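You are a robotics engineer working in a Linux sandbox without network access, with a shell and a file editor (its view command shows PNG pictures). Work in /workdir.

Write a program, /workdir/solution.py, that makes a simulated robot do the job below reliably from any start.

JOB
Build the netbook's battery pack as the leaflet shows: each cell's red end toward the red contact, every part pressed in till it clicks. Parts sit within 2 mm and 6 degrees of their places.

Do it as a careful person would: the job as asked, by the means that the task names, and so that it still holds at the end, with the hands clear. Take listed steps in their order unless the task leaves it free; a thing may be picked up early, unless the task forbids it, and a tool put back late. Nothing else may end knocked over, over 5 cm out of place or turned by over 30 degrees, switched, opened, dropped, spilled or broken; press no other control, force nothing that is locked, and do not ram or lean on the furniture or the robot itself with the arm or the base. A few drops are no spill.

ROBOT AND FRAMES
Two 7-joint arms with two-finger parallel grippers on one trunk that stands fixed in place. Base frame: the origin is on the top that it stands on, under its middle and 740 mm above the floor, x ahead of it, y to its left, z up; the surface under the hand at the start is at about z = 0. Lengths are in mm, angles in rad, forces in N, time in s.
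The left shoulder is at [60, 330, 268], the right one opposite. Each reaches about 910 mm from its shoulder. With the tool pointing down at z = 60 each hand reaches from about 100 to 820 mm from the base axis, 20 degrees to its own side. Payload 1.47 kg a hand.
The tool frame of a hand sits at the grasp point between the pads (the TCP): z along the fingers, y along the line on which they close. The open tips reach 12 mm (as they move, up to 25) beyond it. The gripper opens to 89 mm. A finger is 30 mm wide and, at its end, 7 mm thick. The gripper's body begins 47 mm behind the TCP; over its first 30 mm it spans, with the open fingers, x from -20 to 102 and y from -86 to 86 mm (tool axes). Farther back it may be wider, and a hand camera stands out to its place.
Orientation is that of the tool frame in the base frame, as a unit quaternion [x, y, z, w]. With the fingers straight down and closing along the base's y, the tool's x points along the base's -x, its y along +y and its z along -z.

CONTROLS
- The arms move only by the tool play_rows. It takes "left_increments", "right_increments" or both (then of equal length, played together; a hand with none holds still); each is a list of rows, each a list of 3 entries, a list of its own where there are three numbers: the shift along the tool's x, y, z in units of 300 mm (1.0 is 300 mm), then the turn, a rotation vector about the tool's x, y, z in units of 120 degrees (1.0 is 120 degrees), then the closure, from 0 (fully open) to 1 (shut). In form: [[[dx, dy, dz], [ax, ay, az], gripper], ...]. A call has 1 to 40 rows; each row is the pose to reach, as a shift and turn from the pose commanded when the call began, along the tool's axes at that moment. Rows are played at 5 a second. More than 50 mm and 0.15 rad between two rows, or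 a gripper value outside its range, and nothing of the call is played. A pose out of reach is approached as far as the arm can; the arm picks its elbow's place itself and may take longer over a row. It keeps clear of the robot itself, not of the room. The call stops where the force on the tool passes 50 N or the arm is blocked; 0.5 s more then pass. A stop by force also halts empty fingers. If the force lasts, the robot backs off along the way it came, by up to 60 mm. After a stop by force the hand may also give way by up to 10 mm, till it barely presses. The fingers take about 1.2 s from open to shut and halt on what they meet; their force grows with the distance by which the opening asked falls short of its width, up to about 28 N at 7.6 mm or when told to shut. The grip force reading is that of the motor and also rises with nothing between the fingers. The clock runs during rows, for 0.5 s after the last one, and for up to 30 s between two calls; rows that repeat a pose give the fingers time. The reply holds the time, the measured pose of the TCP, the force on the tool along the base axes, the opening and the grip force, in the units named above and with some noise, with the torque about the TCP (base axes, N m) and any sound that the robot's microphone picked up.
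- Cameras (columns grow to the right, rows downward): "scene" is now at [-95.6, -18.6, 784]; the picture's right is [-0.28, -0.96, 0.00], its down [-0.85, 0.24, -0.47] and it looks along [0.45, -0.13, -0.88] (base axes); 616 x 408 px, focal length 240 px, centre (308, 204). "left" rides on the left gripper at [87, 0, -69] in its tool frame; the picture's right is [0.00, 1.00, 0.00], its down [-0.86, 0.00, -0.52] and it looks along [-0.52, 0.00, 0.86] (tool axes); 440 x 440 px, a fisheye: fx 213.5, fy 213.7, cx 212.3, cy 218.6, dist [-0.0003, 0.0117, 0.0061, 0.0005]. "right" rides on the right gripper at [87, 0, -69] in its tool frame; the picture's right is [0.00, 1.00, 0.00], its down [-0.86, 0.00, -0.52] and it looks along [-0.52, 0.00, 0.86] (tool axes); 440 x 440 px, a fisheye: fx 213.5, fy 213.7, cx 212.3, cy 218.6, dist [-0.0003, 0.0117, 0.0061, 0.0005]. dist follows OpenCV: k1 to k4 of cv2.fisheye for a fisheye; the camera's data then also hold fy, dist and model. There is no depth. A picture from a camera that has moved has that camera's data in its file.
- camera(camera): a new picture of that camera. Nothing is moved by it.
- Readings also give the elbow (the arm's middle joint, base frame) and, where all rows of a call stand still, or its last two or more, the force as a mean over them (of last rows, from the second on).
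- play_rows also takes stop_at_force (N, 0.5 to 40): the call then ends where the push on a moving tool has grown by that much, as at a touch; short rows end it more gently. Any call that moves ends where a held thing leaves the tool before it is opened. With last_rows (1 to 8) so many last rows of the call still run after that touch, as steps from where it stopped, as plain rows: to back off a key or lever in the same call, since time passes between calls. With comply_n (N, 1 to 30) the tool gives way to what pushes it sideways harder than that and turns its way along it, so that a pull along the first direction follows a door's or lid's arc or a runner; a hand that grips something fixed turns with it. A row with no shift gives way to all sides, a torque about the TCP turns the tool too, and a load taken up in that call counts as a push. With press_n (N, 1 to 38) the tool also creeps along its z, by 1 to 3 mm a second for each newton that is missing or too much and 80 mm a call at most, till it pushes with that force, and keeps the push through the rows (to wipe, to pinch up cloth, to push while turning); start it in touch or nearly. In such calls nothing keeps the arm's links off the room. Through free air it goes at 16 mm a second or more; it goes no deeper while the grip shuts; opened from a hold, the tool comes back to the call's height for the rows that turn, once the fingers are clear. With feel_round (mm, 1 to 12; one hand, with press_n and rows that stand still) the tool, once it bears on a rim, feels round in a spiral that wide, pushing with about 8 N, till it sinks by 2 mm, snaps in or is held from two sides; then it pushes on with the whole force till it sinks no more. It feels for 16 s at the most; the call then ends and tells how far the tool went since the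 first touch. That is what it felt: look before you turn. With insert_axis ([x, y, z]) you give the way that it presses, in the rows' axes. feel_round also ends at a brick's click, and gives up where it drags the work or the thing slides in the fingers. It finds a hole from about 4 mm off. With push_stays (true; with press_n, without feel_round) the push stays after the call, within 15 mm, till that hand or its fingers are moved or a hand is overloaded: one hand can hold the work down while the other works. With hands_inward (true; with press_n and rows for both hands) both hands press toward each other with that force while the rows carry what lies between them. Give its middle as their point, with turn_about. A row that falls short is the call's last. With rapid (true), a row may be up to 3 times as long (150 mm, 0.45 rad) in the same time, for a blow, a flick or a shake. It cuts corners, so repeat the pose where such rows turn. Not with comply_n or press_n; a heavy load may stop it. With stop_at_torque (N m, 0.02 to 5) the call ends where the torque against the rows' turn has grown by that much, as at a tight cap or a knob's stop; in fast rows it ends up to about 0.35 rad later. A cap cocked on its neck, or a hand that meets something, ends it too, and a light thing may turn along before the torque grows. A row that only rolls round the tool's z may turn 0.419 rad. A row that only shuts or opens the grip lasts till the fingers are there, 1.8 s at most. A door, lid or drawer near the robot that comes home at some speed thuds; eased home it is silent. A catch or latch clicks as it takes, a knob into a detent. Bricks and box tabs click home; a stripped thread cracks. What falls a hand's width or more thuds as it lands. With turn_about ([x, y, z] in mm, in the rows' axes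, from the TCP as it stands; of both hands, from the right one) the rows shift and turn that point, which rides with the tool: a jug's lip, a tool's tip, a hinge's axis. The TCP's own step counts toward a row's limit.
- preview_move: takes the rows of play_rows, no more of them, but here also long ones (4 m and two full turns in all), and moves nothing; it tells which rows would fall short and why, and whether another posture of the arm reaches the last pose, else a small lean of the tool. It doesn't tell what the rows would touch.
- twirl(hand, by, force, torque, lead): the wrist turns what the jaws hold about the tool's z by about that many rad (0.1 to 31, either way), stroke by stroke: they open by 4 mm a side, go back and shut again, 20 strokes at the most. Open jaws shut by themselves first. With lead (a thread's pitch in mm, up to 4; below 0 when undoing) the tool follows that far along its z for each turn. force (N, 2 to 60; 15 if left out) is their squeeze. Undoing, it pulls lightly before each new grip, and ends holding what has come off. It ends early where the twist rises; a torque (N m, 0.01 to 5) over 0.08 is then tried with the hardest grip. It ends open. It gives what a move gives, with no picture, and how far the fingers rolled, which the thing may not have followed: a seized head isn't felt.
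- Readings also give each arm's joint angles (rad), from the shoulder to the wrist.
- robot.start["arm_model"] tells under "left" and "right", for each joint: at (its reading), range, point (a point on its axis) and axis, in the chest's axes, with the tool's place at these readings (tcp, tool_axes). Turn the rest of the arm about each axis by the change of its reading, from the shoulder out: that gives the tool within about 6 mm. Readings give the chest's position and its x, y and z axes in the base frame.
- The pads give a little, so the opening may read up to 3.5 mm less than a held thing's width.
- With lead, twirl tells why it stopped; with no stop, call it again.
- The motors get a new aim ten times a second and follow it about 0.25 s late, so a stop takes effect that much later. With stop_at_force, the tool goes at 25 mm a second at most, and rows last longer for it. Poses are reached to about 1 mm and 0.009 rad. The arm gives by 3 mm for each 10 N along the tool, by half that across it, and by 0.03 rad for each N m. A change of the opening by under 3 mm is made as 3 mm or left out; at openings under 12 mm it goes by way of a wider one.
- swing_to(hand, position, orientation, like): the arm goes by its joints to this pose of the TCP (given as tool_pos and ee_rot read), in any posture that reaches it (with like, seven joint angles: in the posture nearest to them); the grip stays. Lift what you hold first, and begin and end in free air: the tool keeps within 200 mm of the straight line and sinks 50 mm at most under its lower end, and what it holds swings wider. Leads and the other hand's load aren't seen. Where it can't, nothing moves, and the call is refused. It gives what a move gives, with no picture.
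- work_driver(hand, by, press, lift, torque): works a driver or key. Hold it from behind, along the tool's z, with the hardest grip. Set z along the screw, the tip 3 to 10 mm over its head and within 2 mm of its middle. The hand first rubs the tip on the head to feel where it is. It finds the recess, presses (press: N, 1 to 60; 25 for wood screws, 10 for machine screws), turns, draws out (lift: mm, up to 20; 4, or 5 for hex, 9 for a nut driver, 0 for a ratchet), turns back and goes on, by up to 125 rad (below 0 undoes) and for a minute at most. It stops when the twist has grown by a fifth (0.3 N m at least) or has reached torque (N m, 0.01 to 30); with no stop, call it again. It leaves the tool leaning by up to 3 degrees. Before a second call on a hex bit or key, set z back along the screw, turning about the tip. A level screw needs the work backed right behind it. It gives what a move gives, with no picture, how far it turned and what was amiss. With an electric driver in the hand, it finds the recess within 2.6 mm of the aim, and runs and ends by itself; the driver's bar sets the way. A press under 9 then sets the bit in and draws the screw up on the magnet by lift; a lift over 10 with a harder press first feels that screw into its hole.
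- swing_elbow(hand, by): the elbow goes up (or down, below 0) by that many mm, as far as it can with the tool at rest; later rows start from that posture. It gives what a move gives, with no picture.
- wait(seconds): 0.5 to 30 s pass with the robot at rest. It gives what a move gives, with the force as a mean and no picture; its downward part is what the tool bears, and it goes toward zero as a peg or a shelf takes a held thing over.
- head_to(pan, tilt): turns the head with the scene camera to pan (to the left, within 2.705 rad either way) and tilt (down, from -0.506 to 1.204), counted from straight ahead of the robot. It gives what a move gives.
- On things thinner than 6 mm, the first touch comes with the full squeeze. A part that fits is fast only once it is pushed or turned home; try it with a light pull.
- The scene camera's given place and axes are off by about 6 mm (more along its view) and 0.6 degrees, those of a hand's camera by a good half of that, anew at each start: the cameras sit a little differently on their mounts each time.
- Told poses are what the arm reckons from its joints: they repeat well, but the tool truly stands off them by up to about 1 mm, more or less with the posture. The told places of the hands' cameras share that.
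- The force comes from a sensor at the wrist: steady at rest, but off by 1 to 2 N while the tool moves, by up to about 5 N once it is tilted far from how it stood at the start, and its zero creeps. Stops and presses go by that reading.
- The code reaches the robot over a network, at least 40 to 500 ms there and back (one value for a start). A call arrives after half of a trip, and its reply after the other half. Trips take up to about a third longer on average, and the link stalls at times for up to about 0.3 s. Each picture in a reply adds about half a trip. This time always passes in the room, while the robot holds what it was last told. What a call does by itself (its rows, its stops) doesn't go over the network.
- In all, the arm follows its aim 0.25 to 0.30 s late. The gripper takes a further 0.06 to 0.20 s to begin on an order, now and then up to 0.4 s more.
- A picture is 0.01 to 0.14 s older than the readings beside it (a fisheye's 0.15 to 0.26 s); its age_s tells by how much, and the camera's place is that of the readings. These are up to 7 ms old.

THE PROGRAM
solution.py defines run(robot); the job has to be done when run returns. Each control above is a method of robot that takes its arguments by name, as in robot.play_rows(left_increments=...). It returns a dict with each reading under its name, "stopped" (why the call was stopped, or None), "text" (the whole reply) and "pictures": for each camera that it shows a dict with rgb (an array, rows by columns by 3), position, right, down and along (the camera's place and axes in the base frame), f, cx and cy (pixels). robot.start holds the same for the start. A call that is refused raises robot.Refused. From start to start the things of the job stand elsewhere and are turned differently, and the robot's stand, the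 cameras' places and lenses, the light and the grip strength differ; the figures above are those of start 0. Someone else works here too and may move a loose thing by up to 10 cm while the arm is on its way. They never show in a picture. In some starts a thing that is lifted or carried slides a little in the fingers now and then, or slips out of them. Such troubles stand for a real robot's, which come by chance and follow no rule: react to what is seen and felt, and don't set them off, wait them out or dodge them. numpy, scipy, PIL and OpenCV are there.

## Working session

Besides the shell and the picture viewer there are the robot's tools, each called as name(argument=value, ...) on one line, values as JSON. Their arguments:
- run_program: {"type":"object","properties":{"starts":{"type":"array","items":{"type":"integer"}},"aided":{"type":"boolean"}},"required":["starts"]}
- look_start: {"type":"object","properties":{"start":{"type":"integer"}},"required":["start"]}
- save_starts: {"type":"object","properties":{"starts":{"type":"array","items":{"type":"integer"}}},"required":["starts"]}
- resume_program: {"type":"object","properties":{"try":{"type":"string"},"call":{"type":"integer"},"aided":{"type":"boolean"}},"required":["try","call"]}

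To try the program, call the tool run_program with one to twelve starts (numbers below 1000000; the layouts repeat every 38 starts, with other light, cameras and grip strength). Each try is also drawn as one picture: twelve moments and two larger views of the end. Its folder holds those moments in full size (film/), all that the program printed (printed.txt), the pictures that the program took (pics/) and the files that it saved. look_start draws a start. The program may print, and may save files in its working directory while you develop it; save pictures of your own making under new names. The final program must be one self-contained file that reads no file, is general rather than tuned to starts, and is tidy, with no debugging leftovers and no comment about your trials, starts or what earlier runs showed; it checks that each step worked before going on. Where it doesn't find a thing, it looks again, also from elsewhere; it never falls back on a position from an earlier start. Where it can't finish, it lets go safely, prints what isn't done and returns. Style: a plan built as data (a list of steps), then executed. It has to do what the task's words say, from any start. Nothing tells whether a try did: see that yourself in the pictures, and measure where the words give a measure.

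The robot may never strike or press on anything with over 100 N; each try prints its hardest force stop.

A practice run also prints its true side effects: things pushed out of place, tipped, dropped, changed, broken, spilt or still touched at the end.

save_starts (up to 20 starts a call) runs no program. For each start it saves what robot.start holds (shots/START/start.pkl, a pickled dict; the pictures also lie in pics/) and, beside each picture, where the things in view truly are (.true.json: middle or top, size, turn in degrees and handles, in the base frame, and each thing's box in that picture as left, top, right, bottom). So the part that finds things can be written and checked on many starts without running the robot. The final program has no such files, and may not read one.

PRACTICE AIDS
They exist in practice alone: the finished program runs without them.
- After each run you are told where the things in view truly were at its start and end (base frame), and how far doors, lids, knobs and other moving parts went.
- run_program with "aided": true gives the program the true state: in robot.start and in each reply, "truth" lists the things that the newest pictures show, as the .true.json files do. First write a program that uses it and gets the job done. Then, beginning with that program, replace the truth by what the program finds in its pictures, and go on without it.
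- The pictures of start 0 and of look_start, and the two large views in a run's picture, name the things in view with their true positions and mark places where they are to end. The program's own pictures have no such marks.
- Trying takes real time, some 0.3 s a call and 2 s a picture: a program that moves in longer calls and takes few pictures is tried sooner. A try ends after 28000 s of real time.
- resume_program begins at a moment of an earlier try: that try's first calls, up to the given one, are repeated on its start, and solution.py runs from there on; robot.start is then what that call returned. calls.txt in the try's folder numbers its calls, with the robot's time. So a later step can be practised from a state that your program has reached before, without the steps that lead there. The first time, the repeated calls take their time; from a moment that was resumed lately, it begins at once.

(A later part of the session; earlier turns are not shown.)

View /workdir/pics/a.png

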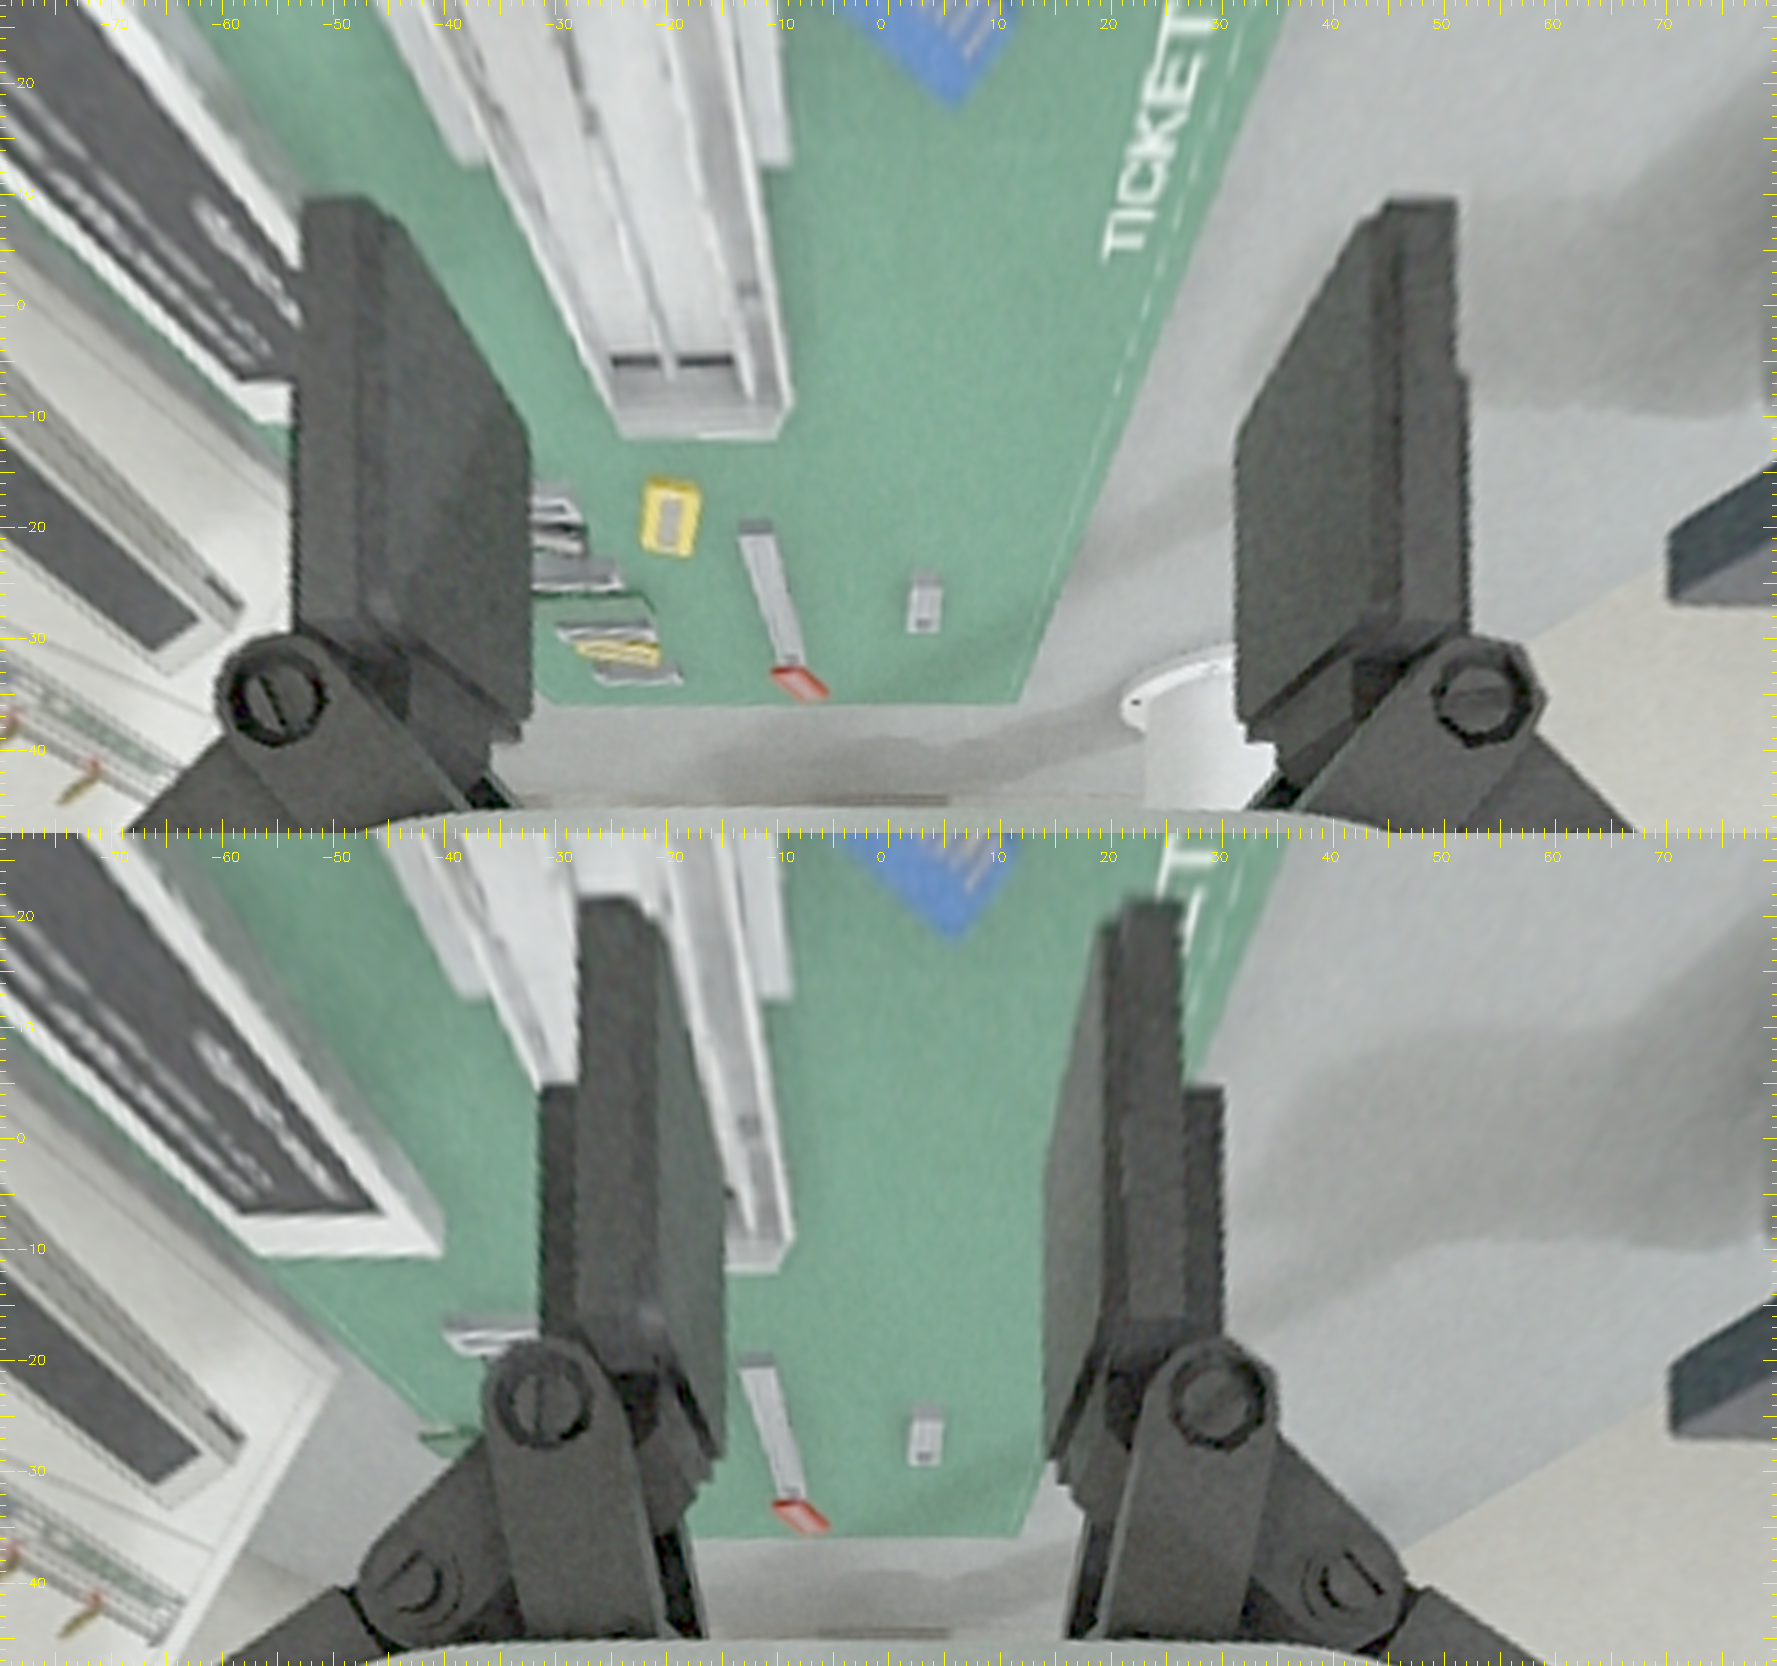

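```bash
cd /workdir && ls && cat lib0.py
```

```text
__pycache__
calib0.py
calib1.py
fit0.py
lib0.py
pics
runs
shots
show0.py
solution.py
start0
summ.py
vis0.py
import numpy as np, pickle, os
from scipy.spatial.transform import Rotation as Rot
def rotv(v): return Rot.from_rotvec(v).as_matrix()
def Rz(a): return rotv([0,0,a])
def Ry(a): return rotv([0,a,0])
def Rx(a): return rotv([a,0,0])
DOWN=np.diag([-1.,1,-1])
D=np.radians
class Hand:
    def __init__(s,robot,name):
        s.r=robot; s.n=name; s.g=1-robot.start[name+'_width']/89; s.g=float(np.clip(s.g,0,1)); s.take(robot.start); s.sync()
    def take(s,rep):
        s.rep=rep; n=s.n
        if 'heard' in rep['text']: print('   HEARD',[l for l in rep['text'].split('\n') if 'heard' in l])
        s.mp=np.array(rep[n+'_tool_pos'],float); s.mR=Rot.from_quat(rep[n+'_ee_rot']).as_matrix()
        s.f=np.array(rep[n+'_ft_force']); s.w=rep[n+'_width']; s.q=np.array(rep[n+'_joint angles'])
    def sync(s): s.p=s.mp.copy(); s.R=s.mR.copy()
    def rows(s,poses,**kw):
        rows=[]
        for p,R,g in poses:
            rows.append([list(s.R.T@(p-s.p)/300),list(Rot.from_matrix(s.R.T@R).as_rotvec()/D(120)),float(g)])
        rep=s.r.play_rows(**{s.n+'_increments':rows},**kw)
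        s.take(rep); s.g=poses[-1][2]
        if rep['stopped']: s.sync(); print('STOP',rep['stopped'])
        else: s.p=np.array(poses[-1][0],float); s.R=poses[-1][1]
        return rep
    def go(s,p=None,R=None,g=None,step=40,ang=0.13,hold=0,**kw):
        p=s.p if p is None else np.array(p,float); R=s.R if R is None else R; g=s.g if g is None else g
        rv=Rot.from_matrix(R@s.R.T).as_rotvec()
        n=int(max(1,np.ceil(np.linalg.norm(p-s.p)/step),np.ceil(np.linalg.norm(rv)/ang)))
        P=[(s.p+(p-s.p)*k/n,rotv(rv*k/n)@s.R,g) for k in range(1,n+1)]+[(p,R,g)]*hold
        while P:
            m=40
            for i in range(min(40,len(P))):
                if np.linalg.norm(Rot.from_matrix(s.R.T@P[i][1]).as_rotvec())>D(115) or np.abs(P[i][0]-s.p).max()>280 or np.linalg.norm(P[i][0]-s.p)>290: m=i;break
            rep=s.rows(P[:m],**kw); P=P[m:]
            if rep['stopped']: break
        return rep
    def cam_to(s,c,R,**kw):
        return s.go(np.array(c)-R@np.array([87,0,-69.]),R,**kw)
    def pic(s,tag=None):
        rep=s.r.camera(camera=s.n); s.take(rep) if s.n+'_tool_pos' in rep else None
        pic=rep['pictures'][s.n]
        if tag:
            pickle.dump(dict(pic=pic,p=s.mp,R=s.mR,w=s.w,truth=rep.get('truth')),open(f'{tag}.pkl','wb'))
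        return pic

def skew_rot(a,t):
    K=np.array([[0,-a[2],a[1]],[a[2],0,-a[0]],[-a[1],a[0],0]])
    return np.eye(3)+np.sin(t)*K+(1-np.cos(t))*K@K
class Kin:
    def __init__(s,start,name):
        m=start['arm_model'][name]; c=np.array(start['chest position'])
        s.q0=np.array(m['at']); s.lim=np.array(m['range']); s.pt=np.array(m['point'])+c
        s.ax=np.array(m['axis']); s.ax/=np.linalg.norm(s.ax,axis=1)[:,None]
        s.tcp=np.array(m['tcp'])+c; s.R0=np.array(m['tool_axes']).T
    def fk(s,q):
        R=np.eye(3); t=np.zeros(3); P=[];A=[]
        for i in range(7):
            P.append(R@s.pt[i]+t); A.append(R@s.ax[i])
            Ri=skew_rot(s.ax[i],q[i]-s.q0[i]); t=t+R@(s.pt[i]-Ri@s.pt[i]); R=R@Ri
        return R@s.tcp+t,R@s.R0,np.array(P),np.array(A)
    def ik(s,p,R,q,pref=None,it=100):
        q=np.array(q,float)
        for k in range(it):
            pp,RR,P,A=s.fk(q)
            e=np.r_[(p-pp)/300,Rot.from_matrix(R@RR.T).as_rotvec()]
            J=np.vstack([np.cross(A,pp-P).T/300,A.T])
            Ji=J.T@np.linalg.inv(J@J.T+1e-4*np.eye(6))
            dq=Ji@e
            if pref is not None and k<it-10: dq+=(np.eye(7)-Ji@J)@(0.5*pref(q))
            q=np.clip(q+dq*min(1,0.4/max(1e-9,np.abs(dq).max())),s.lim[:,0]+.05,s.lim[:,1]-.05)
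        return q,np.linalg.norm(e)
def swing(h,p,R,like):
    rep=h.r.swing_to(hand=h.n,position=[float(v) for v in p],orientation=[float(v) for v in Rot.from_matrix(R).as_quat()],like=[float(v) for v in like])
    h.take(rep); h.p=np.array(p,float); h.R=R
    if rep['stopped']: h.sync(); print('STOP',rep['stopped'])
    return rep
def swing_ik(h,K,p,R,seed=None):
    pref=lambda q:np.array([0,0,-q[2],0,-0.3*q[4],0,0])
    best=None
    for j7 in (-2,0,2):
        q=np.array(h.q if seed is None else seed); q[6]=j7
        q,e=K.ik(np.array(p,float),R,q,pref)
        c=e*1000+abs(q[6])*.3+abs(q[2])
        if best is None or c<best[0]: best=(c,q)
    q=best[1]; t0=h.rep['time_s']
    rep=swing(h,p,R,q); print(h.n,'swing',q.round(2),h.q.round(2),h.mp,round(rep['time_s']-t0,1))
    return rep
np.set_printoptions(suppress=True,linewidth=200)
def tr(rep,name):
    return [(t['centre'],t['yaw'],t['tilt'],t['foot_top_z']) for t in rep.get('truth',[]) if t['name']==name]
def extra(rep):
    return [l for l in rep['text'].split('\n') if not l.startswith(('left_','right_','chest','head','time_s','left joints','right joints'))]
def tip(w): return -29.6+np.sqrt(55**2-(w/2-9)**2)
def creep(h,n,fmax=30,d=(0,0,-1)):
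    for i in range(n):
        rep=h.go(h.p+d,hold=1); print(h.p[2].round(1),h.mp,h.f,rep[h.n+'_wrist_torque'],h.w,extra(rep))
        if h.f[2]>fmax or 'heard' in rep['text']: break
```

```bash
cd /workdir && cat vis0.py fit0.py calib1.py summ.py show0.py; ls runs; cat solution.py
```

```text
import numpy as np, cv2, pickle
def project(pic,P):
    P=np.asarray(P,float); d=P-np.array(pic['position'])
    x=d@np.array(pic['right']); y=d@np.array(pic['down']); z=d@np.array(pic['along'])
    if 'dist' in pic:
        r=np.hypot(x,y); th=np.arctan2(r,z); k=pic['dist']
        td=th*(1+k[0]*th**2+k[1]*th**4+k[2]*th**6+k[3]*th**8)
        s=td/np.maximum(r,1e-9)
        return np.stack([pic['f']*x*s+pic['cx'],pic['fy']*y*s+pic['cy']],-1)
    return np.stack([pic['f']*x/z+pic['cx'],pic['f']*y/z+pic['cy']],-1)
def rectify(pic,o,u,v,w,h,res,interp=cv2.INTER_CUBIC):
    "plane image centred on o; columns along u, rows along v"
    a=(np.arange(int(w/res))-int(w/res)/2+.5)*res; b=(np.arange(int(h/res))-int(h/res)/2+.5)*res
    P=np.array(o,float)+a[None,:,None]*np.array(u,float)+b[:,None,None]*np.array(v,float)
    m=project(pic,P).astype(np.float32)
    return cv2.remap(np.ascontiguousarray(pic['rgb']),m[...,0],m[...,1],interp)
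def save(n,im): cv2.imwrite(n,np.ascontiguousarray(im[...,::-1]))
from scipy.spatial.transform import Rotation as Rot
def axes(pic):
    M=np.array([pic['right'],pic['down'],pic['along']],float).T
    u,_,v=np.linalg.svd(M); return u@v
def corrected(pic,c):
    "c: shift (camera axes), rotvec (camera axes)"
    M=axes(pic); N=M@Rot.from_rotvec(c[3:6]).as_matrix()
    q=dict(pic); q['position']=np.array(pic['position'])+M@c[:3]; q['right'],q['down'],q['along']=N.T
    if len(c)>6:
        q['f']=pic['f']*(1+c[6]); q['fy']=pic['fy']*(1+c[6])
    if len(c)>7: q['cx']=pic['cx']+c[7]; q['cy']=pic['cy']+c[8]
    return q
def rays(pic,uv):
    uv=np.asarray(uv,float)
    x=(uv[...,0]-pic['cx'])/pic['f']; y=(uv[...,1]-pic['cy'])/pic.get('fy',pic['f'])
    if 'dist' in pic:
        td=np.hypot(x,y); th=td.copy(); k=pic['dist']
        for _ in range(6): th=td/(1+k[0]*th**2+k[1]*th**4+k[2]*th**6+k[3]*th**8)
        s=np.sin(th)/np.maximum(td,1e-9); d=np.stack([x*s,y*s,np.cos(th)],-1)
    else:
        d=np.stack([x,y,np.ones_like(x)],-1); d/=np.linalg.norm(d,axis=-1,keepdims=True)
    return d@np.array([pic['right'],pic['down'],pic['along']])
from vis0 import *
from scipy.optimize import least_squares
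from scipy.ndimage import map_coordinates
def seg_samples(segs,step=2.):
    P=[];T=[];I=[]
    for i,(a,b) in enumerate(segs):
        a=np.array(a,float);b=np.array(b,float);L=np.linalg.norm(b-a);n=max(1,int(L/step))
        P.append(a+(b-a)*((np.arange(n)+.5)/n)[:,None]);T.append(np.tile((b-a)/L,(n,1)));I+= [i]*n
    return np.vstack(P),np.vstack(T),np.array(I)
def valid(pic,uv):
    ok=(uv[:,0]>5)&(uv[:,0]<434)&(uv[:,1]>5)&(uv[:,1]<250)&(np.hypot(uv[:,0]-pic['cx'],uv[:,1]-pic['cy'])<228)
    return ok
def find_edges(pic,P,T,rad,want=None):
    uv=project(pic,P); t=project(pic,P+T*.5)-uv; t/=np.linalg.norm(t,axis=1)[:,None]; n=np.c_[-t[:,1],t[:,0]]
    s=np.arange(-rad-1,rad+1.01,.25)
    im=pic['rgb'].astype(np.float32)
    prof=0
    for o in (-1,0,1):
        g=(uv[:,None]+n[:,None]*s[None,:,None]+t[:,None]*o).astype(np.float32)
        prof=prof+cv2.remap(im,g[...,0],g[...,1],cv2.INTER_CUBIC)/3
    d=np.linalg.norm(prof[:,4:]-prof[:,:-4],axis=2); s=s[2:-2]
    k=np.clip((d*np.exp(-.5*(s/rad)**2)).argmax(1),3,len(s)-4); i=np.arange(len(k))
    w=np.stack([d[i,k+j] for j in range(-3,4)],1); w=np.maximum(0,w-.5*w.max(1,keepdims=True))
    off=s[k]+.25*(w*np.arange(-3,4)).sum(1)/np.maximum(w.sum(1),1e-6)
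    return uv+n*off[:,None],n,d[i,k]*valid(pic,uv)
def rect(x0,x1,y0,y1,z): return [((x0,y0,z),(x1,y0,z)),((x1,y0,z),(x1,y1,z)),((x1,y1,z),(x0,y1,z)),((x0,y1,z),(x0,y0,z))]
def box_edges(b):
    (x0,x1),(y0,y1),(z0,z1)=b
    E=rect(x0,x1,y0,y1,z1)+rect(x0,x1,y0,y1,z0)
    return E+[((x,y,z0),(x,y,z1)) for x in (x0,x1) for y in (y0,y1)]
def hidden(P,cam,boxes,eps=.15):
    B=np.array(boxes,float); lo=B[:,:,0]+eps; hi=B[:,:,1]-eps
    d=cam-P; d=np.where(abs(d)<1e-9,1e-9,d)
    t0=(lo[None]-P[:,None])/d[:,None]; t1=(hi[None]-P[:,None])/d[:,None]
    a=np.minimum(t0,t1).max(2); b=np.maximum(t0,t1).min(2)
    return ((a<b)&(b>0)&(a<1)).any(1)
def solve(views,par,free,model,prior,rads=(6,4,2.5,2),thr=12,verbose=True):
    "views: (hand,pic); par: dict; model(par)->segs,boxes"
    for rad in rads:
        segs,boxes=model(par)
        A=np.array(segs,float); L=np.linalg.norm(A[:,1]-A[:,0],axis=1)
        I=np.concatenate([[i]*max(1,int(l/3)) for i,l in enumerate(L)]); F=np.concatenate([(np.arange(max(1,int(l/3)))+.5)/max(1,int(l/3)) for l in L])
        F=(F*(L[I]-2)+1)/L[I]
        pts=lambda A:A[I,0]+(A[I,1]-A[I,0])*F[:,None]
        P=pts(A);T=(A[I,1]-A[I,0])/L[I,None]
        cal=lambda par,h:np.array([par[f'{h}{i}'] for i in range(7)])
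        obs=[]
        for h,pic in views:
            pc=corrected(pic,cal(par,h)); m=np.where(~hidden(P,pc['position'],boxes))[0]
            uv,n,s=find_edges(pc,P[m],T[m],rad); ok=s>thr
            obs.append((m[ok],uv[ok],n[ok]))
        def res(x):
            p=dict(par); p.update(zip(free,x)); P=pts(np.array(model(p)[0],float))
            r=[((project(corrected(pic,cal(p,h)),P[m])-uv)*n).sum(1) for (h,pic),(m,uv,n) in zip(views,obs)]
            return np.concatenate(r+[[(p[k]-v)/s*.3 for k,(v,s) in prior.items()]])
        r=least_squares(res,[par[k] for k in free],loss='cauchy',f_scale=.4,x_scale='jac',max_nfev=15)
        par=dict(par); par.update(zip(free,r.x))
        if verbose: print(rad,len(r.fun),np.median(abs(r.fun)).round(3))
    k=0;per=[]
    for m,uv,n in obs: per.append(round(float(np.median(abs(r.fun[k:k+len(m)]))),2) if len(m) else None); k+=len(m)
    if verbose: print(per)
    return par
def overlay(pic,segs,boxes,s=3):
    im=cv2.resize(pic['rgb'],None,fx=s,fy=s,interpolation=cv2.INTER_CUBIC)
    P,T,I=seg_samples(segs,1.5); P=P[~hidden(P,pic['position'],boxes)]
    for u,v in (project(pic,P)+.5)*s-.5: cv2.circle(im,(int(u*16),int(v*16)),8,(255,0,0),-1,cv2.LINE_AA,4)
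    return im
from fit0 import *
run='runs/008_start2'
views=[(n,pickle.load(open(f'{run}/{n}{k}.pkl','rb'))['pic']) for n in('left','right') for k in range(16)]
par={f'{h}{i}':0. for h in('left','right') for i in range(7)}
for i,v in enumerate([1.37,-1.07+2.4,2.2-4,-.0097,.0059,.003]): par[f'left{i}']=v
par.update(lx=440,ly=-45,lz=26.3,ll=116,lw=29,al=100,aw=22,az=26.4,bx=340,line=143,nx0=291,nx1=369,nz=20,nl=45)
def model(p):
    x,y=p['lx'],p['ly']
    segs=rect(x-p['lw'],x+p['lw'],y-p['ll'],y+p['ll'],p['lz'])+rect(x-p['aw'],x+p['aw'],y-p['al'],y+p['al'],p['lz']+.3)
    segs+=[((p['bx']+s*150,-200,12),(p['bx']+s*150,100,12)) for s in(-1,1)]
    segs+=[((p['nx0'],y-40,p['nz']),(p['nx0'],y+40,p['nz'])),((p['nx1'],y-40,p['nz']),(p['nx1'],y+40,p['nz']))]
    return segs,[((x-29,x+29),(y-116,y+116),(12,26)),((301,359),(y-116,y+116),(12,25))]
prior={f'{h}{i}':(0,s) for h in('left','right') for i,s in enumerate([4,4,4,.007,.007,.007])}
free=list(prior)+['lx','ly']
par=solve(views,par,free,model,prior,rads=(10,8,5,3))
par=solve(views,par,free+['lz','al','aw','bx','nx0','nx1','nz'],model,prior,rads=(3,2))
print({k:round(float(v),4) for k,v in par.items()})
p2=solve(views,par,free+['lz','al','aw','bx','nx0','nx1','nz','ll','lw','left6','right6'],model,prior,rads=(2,2))
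print({k:round(float(v),4) for k,v in p2.items()})
pickle.dump(par,open(f'{run}/par.pkl','wb'))
import json,sys,glob,numpy as np
def truth(s):
    seen=[]
    for c in ['scene','left','right']:
        for t in json.load(open(f'shots/{s}/pics/000_{c}.true.json'))['things']:
            if not any(u['name']==t['name'] and u['centre']==t['centre'] for u in seen): seen.append(t)
    return seen
if __name__=='__main__':
  for s in map(int,sys.argv[1:]):
    T=truth(s)
    print('---',s)
    for t in sorted(T,key=lambda t:t['name']):
        print('  ',t['name'],t['centre'],t['yaw'],t['tilt'],t['foot_top_z'], {k:v for k,v in t.items() if k not in('name','centre','yaw','tilt','foot_top_z','box','size')} or '')
from fit0 import *
run='runs/008_start2'
par=pickle.load(open(f'{run}/par.pkl','rb'))
def get(n,k): return corrected(pickle.load(open(f'{run}/{n}{k}.pkl','rb'))['pic'],np.array([par[f'{n}{i}'] for i in range(7)]))
def ruled(pic,o,u,v,w,h,res,gain=1,org=(330,-45,0),tick=5):
    im=np.clip(rectify(pic,o,u,v,w,h,res).astype(float)*gain,0,255).astype(np.uint8)
    o=np.array(o,float)-org; u=np.array(u); v=np.array(v)
    ku=abs(u).argmax(); kv=abs(v).argmax()
    for a in range(-400,400,1):
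        c=((a-o[ku])*u[ku]+w/2)/res-.5; r=((a-o[kv])*v[kv]+h/2)/res-.5
        L=14 if a%tick==0 else 5
        if 0<=c<im.shape[1]:
            cv2.line(im,(round(c),0),(round(c),L),(255,255,0),1); cv2.line(im,(round(c),im.shape[0]-L),(round(c),im.shape[0]),(255,255,0),1)
            if a%10==0: cv2.putText(im,str(a),(round(c)-12,28),0,.45,(255,255,0))
        if 0<=r<im.shape[0]:
            cv2.line(im,(0,round(r)),(L,round(r)),(255,255,0),1); cv2.line(im,(im.shape[1]-L,round(r)),(im.shape[1],round(r)),(255,255,0),1)
            if a%10==0: cv2.putText(im,str(a),(16,round(r)+4),0,.45,(255,255,0))
    return im
002_start1
004_start1
005_start1
006_start1
007_start2
008_start2
009_start1
010_start32
011_start32
import sys,time; sys.path.insert(0,'/workdir')
from lib0 import *
def run(robot):
    print(robot.start.keys())
    robot.start.update(robot.wait(seconds=.5))
    H={n:Hand(robot,n) for n in('left','right')}
    L=H['left']; sx,sy=330,-45
    T=lambda n:print(n,tr(robot.camera(camera='left'),n))
    L.go(L.p,DOWN,g=1); tg=np.array([sx+5.75,sy+110.5-6.8,61]); L.go(tg,step=10)
    for i in range(16):
        e=tg-L.mp; e[2]=0
        rep=L.go(L.p+e*.8+[0,0,-1],hold=1); print(L.p.round(1),L.mp,(Rot.from_matrix(L.mR@L.R.T).as_rotvec()*1000).round(0),L.f,L.q)
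        if 'heard' in rep['text'] or L.f[2]>25: break
    T('black contact'); L.go(L.p+[0,0,30],step=10); L.pic('pushed')
    # a cell from its cradle into the back row
    L.go([350,250,200]); 
    Rr=H['right']; R=Rz(D(90))@DOWN
    q=np.array([.3,0,0,2.4,0,.7,1.9]); swing(Rr,[424,-240,100],R,q); print(Rr.q)
    Rr.go(g=.68); Rr.go([424,-240,26+25.4-2.5],step=10); Rr.go(g=1); Rr.go(hold=1); print(Rr.w)
    Rr.go(Rr.p+[0,0,40],step=10); Rr.pic('cell')
    swing(Rr,[sx+15.9,sy+71.5,90],R,Rr.q); Rr.go([sx+15.9,sy+71.5,60],step=10)
    T=lambda n:print(n,[t for t in tr(robot.camera(camera='right'),n) if abs(t[0][1]-sy)<110])
    T('lithium cell')
    creep(Rr,16,8); T('lithium cell'); Rr.pic('cell2')
    Rr.go(Rr.p+[0,0,Rr.mp[2]-Rr.p[2]+.7]); Rr.go(g=.75); Rr.go(Rr.p+[0,0,20],step=10); T('lithium cell')
    Rr.go(g=1); Rr.go([sx+15.9,sy+71.5,60],step=10); creep(Rr,16,30); T('lithium cell'); Rr.go(Rr.p+[0,0,30],step=10);T('lithium cell'); Rr.pic('cell3')
```

View /workdir/start0/pics/000_scene.png

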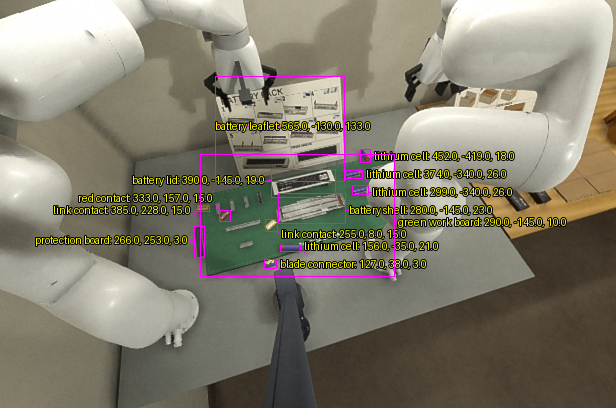

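View /workdir/start0/pics/000_left.png

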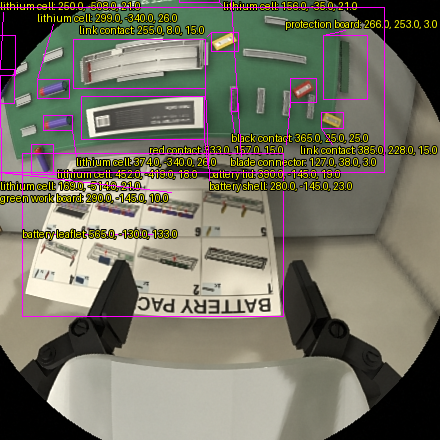

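```bash
cd /workdir && python3 summ.py 0 1 2 3 4 5; ls runs/004_start1 runs/005_start1 pics; cat shots/0/pics/000_scene.true.json | head -60
```

```text
--- 0
   battery leaflet [565.0, -130.0, 133.0] -90.0 0 [0.0, 265.0] 
   battery lid [390.0, -145.0, 19.0] -90.0 0 [12.0, 27.0] 
   battery shell [280.0, -145.0, 23.0] -90.0 0 [12.0, 34.0] 
   black contact [365.0, 25.0, 25.0] -90.0 0 [15.0, 34.0] 
   blade connector [127.0, 38.0, 3.0] 90.0 90 [0.0, 7.0] 
   green work board [290.0, -145.0, 10.0] -90.0 0 [0.0, 20.0] 
   link contact [255.0, 8.0, 15.0] -149.0 90 [12.0, 17.0] 
   link contact [385.0, 228.0, 15.0] 90.0 90 [12.0, 17.0] 
   lithium cell [374.0, -340.0, 26.0] -90.0 4 [16.0, 36.0] 
   lithium cell [452.0, -419.0, 18.0] 176.0 21 [-2.0, 38.0] 
   lithium cell [299.0, -340.0, 26.0] -90.0 4 [16.0, 36.0] 
   lithium cell [250.0, -508.0, 21.0] 130.0 11 [10.0, 32.0] 
   lithium cell [156.0, -35.0, 21.0] 74.0 27 [9.0, 34.0] 
   lithium cell [169.0, -514.0, 21.0] -15.0 11 [10.0, 32.0] 
   protection board [266.0, 253.0, 3.0] 3.0 90 [0.0, 7.0] 
   red contact [333.0, 157.0, 15.0] 36.0 90 [12.0, 17.0] 
--- 1
   battery leaflet [614.0, 29.0, 133.0] -89.0 0 [0.0, 265.0] 
   battery lid [440.0, 5.0, 19.0] -90.0 0 [12.0, 27.0] 
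   battery shell [330.0, 5.0, 23.0] -90.0 0 [12.0, 34.0] 
   black contact [482.0, 209.0, 15.0] 8.0 90 [12.0, 17.0] 
   blade connector [269.0, -32.0, 15.0] 64.0 90 [12.0, 19.0] 
   green work board [340.0, 5.0, 10.0] -90.0 0 [0.0, 20.0] 
   link contact [430.0, 202.0, 15.0] 74.0 90 [12.0, 17.0] 
   link contact [348.0, 360.0, 15.0] 52.0 90 [12.0, 17.0] 
   lithium cell [400.0, -201.0, 21.0] 109.0 164 [10.0, 33.0] 
   lithium cell [451.0, -364.0, 21.0] 119.0 11 [10.0, 32.0] 
   lithium cell [466.0, -189.0, 21.0] 108.0 11 [10.0, 32.0] 
   lithium cell [294.0, -324.0, 21.0] -112.0 9 [11.0, 32.0] 
   lithium cell [137.0, -42.0, 9.0] -30.0 52 [-4.0, 22.0] 
   lithium cell [236.0, -309.0, 21.0] -78.0 4 [12.0, 31.0] 
   protection board [325.0, 250.0, 25.0] -90.0 0 [15.0, 34.0] 
   red contact [455.0, 377.0, 15.0] 49.0 90 [12.0, 17.0] 
--- 2
   battery leaflet [605.0, -45.0, 133.0] -90.0 0 [0.0, 265.0] 
   battery lid [440.0, -45.0, 19.0] -90.0 0 [12.0, 27.0] 
   battery shell [330.0, -45.0, 23.0] -90.0 0 [12.0, 34.0] 
   black contact [416.0, 148.0, 15.0] -106.0 90 [12.0, 17.0] 
   blade connector [264.0, -27.0, 15.0] -37.0 90 [12.0, 19.0] 
   green work board [340.0, -45.0, 10.0] -90.0 0 [0.0, 20.0] 
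   link contact [358.0, 137.0, 15.0] -21.0 90 [12.0, 17.0] 
   link contact [417.0, 248.0, 15.0] -108.0 90 [12.0, 17.0] 
   lithium cell [424.0, -240.0, 26.0] -90.0 4 [16.0, 36.0] 
   lithium cell [392.0, -313.0, 21.0] 118.0 175 [11.0, 31.0] 
   lithium cell [349.0, -240.0, 26.0] -90.0 3 [16.0, 36.0] 
   lithium cell [488.0, -394.0, 21.0] 151.0 11 [10.0, 32.0] 
   lithium cell [175.0, -166.0, 9.0] -83.0 11 [-2.0, 20.0] 
   lithium cell [227.0, -402.0, 21.0] 9.0 25 [9.0, 34.0] 
   protection board [440.0, 203.0, 15.0] 5.0 90 [12.0, 19.0] 
   red contact [325.0, 293.0, 15.0] -157.0 90 [12.0, 17.0] 
--- 3
   battery leaflet [565.0, -83.0, 133.0] -91.0 0 [0.0, 265.0] 
   battery lid [374.0, -76.0, 19.0] 88.0 0 [12.0, 27.0] 
   battery shell [280.0, -95.0, 23.0] -90.0 0 [12.0, 34.0] 
   black contact [247.0, 58.0, 15.0] -81.0 90 [12.0, 17.0] 
   blade connector [191.0, -5.0, 15.0] 43.0 90 [12.0, 19.0] 
   green work board [290.0, -95.0, 10.0] -90.0 0 [0.0, 20.0] 
   link contact [239.0, 116.0, 15.0] -116.0 90 [12.0, 17.0] 
   link contact [353.0, 301.0, 3.0] -103.0 90 [0.0, 5.0] 
   lithium cell [330.0, -267.0, 21.0] 81.0 180 [12.0, 31.0] 
   lithium cell [471.0, -398.0, 9.0] 83.0 56 [-3.0, 22.0] 
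   lithium cell [299.0, -290.0, 26.0] -90.0 3 [16.0, 36.0] 
   lithium cell [333.0, -379.0, 21.0] -47.0 11 [10.0, 32.0] 
   lithium cell [116.0, -153.0, 16.0] 1.0 17 [-2.0, 34.0] 
   lithium cell [183.0, -213.0, 21.0] 177.0 11 [10.0, 32.0] 
   protection board [378.0, 206.0, 15.0] 14.0 90 [12.0, 19.0] 
   red contact [299.0, 240.0, 15.0] 154.0 90 [12.0, 17.0] 
--- 4
   battery leaflet [615.0, -49.0, 133.0] -90.0 0 [0.0, 265.0] 
   battery lid [440.0, -45.0, 19.0] -90.0 0 [12.0, 27.0] 
   battery shell [330.0, -45.0, 23.0] -90.0 0 [12.0, 34.0] 
   black contact [461.0, 106.0, 15.0] -76.0 90 [12.0, 17.0] 
   blade connector [176.0, 95.0, 3.0] -95.0 90 [0.0, 7.0] 
   green work board [340.0, -45.0, 10.0] -90.0 0 [0.0, 20.0] 
   link contact [470.0, 173.0, 15.0] -51.0 90 [12.0, 17.0] 
   link contact [378.0, 234.0, 15.0] 130.0 90 [12.0, 17.0] 
   lithium cell [416.0, -202.0, 21.0] -4.0 24 [9.0, 33.0] 
   lithium cell [313.0, -356.0, 21.0] 88.0 132 [8.0, 34.0] 
   lithium cell [349.0, -240.0, 26.0] -90.0 3 [16.0, 36.0] 
   lithium cell [411.0, -454.0, 9.0] -4.0 124 [-4.0, 22.0] 
   lithium cell [193.0, -180.0, 21.0] -109.0 102 [10.0, 32.0] 
   lithium cell [208.0, -371.0, 21.0] 117.0 11 [10.0, 32.0] 
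   protection board [339.0, 331.0, 15.0] -8.0 90 [12.0, 19.0] 
   red contact [304.0, 245.0, 15.0] -170.0 90 [12.0, 17.0] 
--- 5
   battery leaflet [610.0, -39.0, 133.0] -90.0 0 [0.0, 265.0] 
   battery lid [440.0, -45.0, 19.0] -90.0 0 [12.0, 27.0] 
   battery shell [330.0, -45.0, 23.0] -90.0 0 [12.0, 34.0] 
   black contact [389.0, 150.0, 15.0] 88.0 90 [12.0, 17.0] 
   blade connector [264.0, 145.0, 15.0] -150.0 90 [12.0, 19.0] 
   green work board [340.0, -45.0, 10.0] -90.0 0 [0.0, 20.0] 
   link contact [339.0, 130.0, 15.0] 167.0 90 [12.0, 17.0] 
   link contact [353.0, 312.0, 15.0] 155.0 90 [12.0, 17.0] 
   lithium cell [434.0, -192.0, 21.0] 175.0 11 [10.0, 32.0] 
   lithium cell [442.0, -420.0, 21.0] 18.0 11 [10.0, 32.0] 
   lithium cell [349.0, -240.0, 26.0] -90.0 3 [16.0, 36.0] 
   lithium cell [304.0, -471.0, 9.0] 122.0 127 [-4.0, 22.0] 
   lithium cell [223.0, -197.0, 21.0] 122.0 3 [12.0, 31.0] 
   lithium cell [192.0, -350.0, 21.0] 17.0 11 [10.0, 32.0] 
   protection board [474.0, 302.0, 15.0] -86.0 90 [12.0, 19.0] 
   red contact [299.0, 294.0, 15.0] 4.0 90 [12.0, 17.0] 
pics:
a.png
b.png
c.png

runs/004_start1:
calls.txt
film
film.png
leaf0.pkl
leaf1.pkl
leaf2.pkl
leaf3.pkl
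leaf4.pkl
leaf5.pkl
leaf6.pkl
leaf7.pkl
leaf8.pkl
leaf9.pkl
pics
printed.txt
solution.py

runs/005_start1:
calls.txt
film
film.png
p0.pkl
p1.pkl
p10.pkl
p11.pkl
p12.pkl
p13.pkl
p14.pkl
p15.pkl
p16.pkl
p17.pkl
p18.pkl
p19.pkl
p2.pkl
p3.pkl
p4.pkl
p5.pkl
p6.pkl
p7.pkl
p8.pkl
p9.pkl
pics
printed.txt
solution.py
{"time_s": 0.0, "things": [{"name": "black contact", "centre": [365.0, 25.0, 25.0], "size": [5.0, 41.0, 19.0], "yaw": -90.0, "tilt": 0, "foot_top_z": [15.0, 34.0]}, {"name": "link contact", "centre": [255.0, 8.0, 15.0], "size": [5.0, 41.0, 19.0], "yaw": -149.0, "tilt": 90, "foot_top_z": [12.0, 17.0], "box": [265, 219, 277, 231]}, {"name": "link contact", "centre": [385.0, 228.0, 15.0], "size": [5.0, 41.0, 19.0], "yaw": 90.0, "tilt": 90, "foot_top_z": [12.0, 17.0], "box": [197, 205, 209, 211]}, {"name": "red contact", "centre": [333.0, 157.0, 15.0], "size": [5.0, 41.0, 19.0], "yaw": 36.0, "tilt": 90, "foot_top_z": [12.0, 17.0], "box": [219, 210, 230, 221]}, {"name": "lithium cell", "centre": [374.0, -340.0, 26.0], "size": [65.0, 18.0, 18.0], "yaw": -90.0, "tilt": 4, "foot_top_z": [16.0, 36.0], "box": [345, 170, 362, 178]}, {"name": "lithium cell", "centre": [452.0, -419.0, 18.0], "size": [65.0, 18.0, 18.0], "yaw": 176.0, "tilt": 21, "foot_top_z": [-2.0, 38.0], "box": [360, 149, 370, 162]}, {"name": "lithium cell", "centre": [299.0, -340.0, 26.0], "size": [65.0, 18.0, 18.0], "yaw": -90.0, "tilt": 4, "foot_top_z": [16.0, 36.0], "box": [352, 185, 368, 194]}, {"name": "lithium cell", "centre": [250.0, -508.0, 21.0], "size": [65.0, 18.0, 18.0], "yaw": 130.0, "tilt": 11, "foot_top_z": [10.0, 32.0]}, {"name": "lithium cell", "centre": [156.0, -35.0, 21.0], "size": [65.0, 18.0, 18.0], "yaw": 74.0, "tilt": 27, "foot_top_z": [9.0, 34.0], "box": [280, 245, 300, 251]}, {"name": "lithium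 cell", "centre": [169.0, -514.0, 21.0], "size": [65.0, 18.0, 18.0], "yaw": -15.0, "tilt": 11, "foot_top_z": [10.0, 32.0]}, {"name": "protection board", "centre": [266.0, 253.0, 3.0], "size": [110.0, 7.0, 19.0], "yaw": 3.0, "tilt": 90, "foot_top_z": [0.0, 7.0], "box": [194, 226, 204, 257]}, {"name": "blade connector", "centre": [127.0, 38.0, 3.0], "size": [34.0, 7.0, 19.0], "yaw": 90.0, "tilt": 90, "foot_top_z": [0.0, 7.0], "box": [264, 259, 276, 268]}, {"name": "battery lid", "centre": [390.0, -145.0, 19.0], "size": [232.0, 58.0, 14.0], "yaw": -90.0, "tilt": 0, "foot_top_z": [12.0, 27.0], "box": [271, 169, 335, 197]}, {"name": "battery leaflet", "centre": [565.0, -130.0, 133.0], "size": [420.0, 193.0, 265.0], "yaw": -90.0, "tilt": 0, "foot_top_z": [0.0, 265.0], "box": [215, 76, 344, 181]}, {"name": "battery shell", "centre": [280.0, -145.0, 23.0], "size": [232.0, 58.0, 22.0], "yaw": -90.0, "tilt": 0, "foot_top_z": [12.0, 34.0], "box": [278, 193, 345, 223]}, {"name": "green work board", "centre": [290.0, -145.0, 10.0], "size": [760.0, 300.0, 20.0], "yaw": -90.0, "tilt": 0, "foot_top_z": [0.0, 20.0], "box": [200, 154, 394, 276]}]}
```

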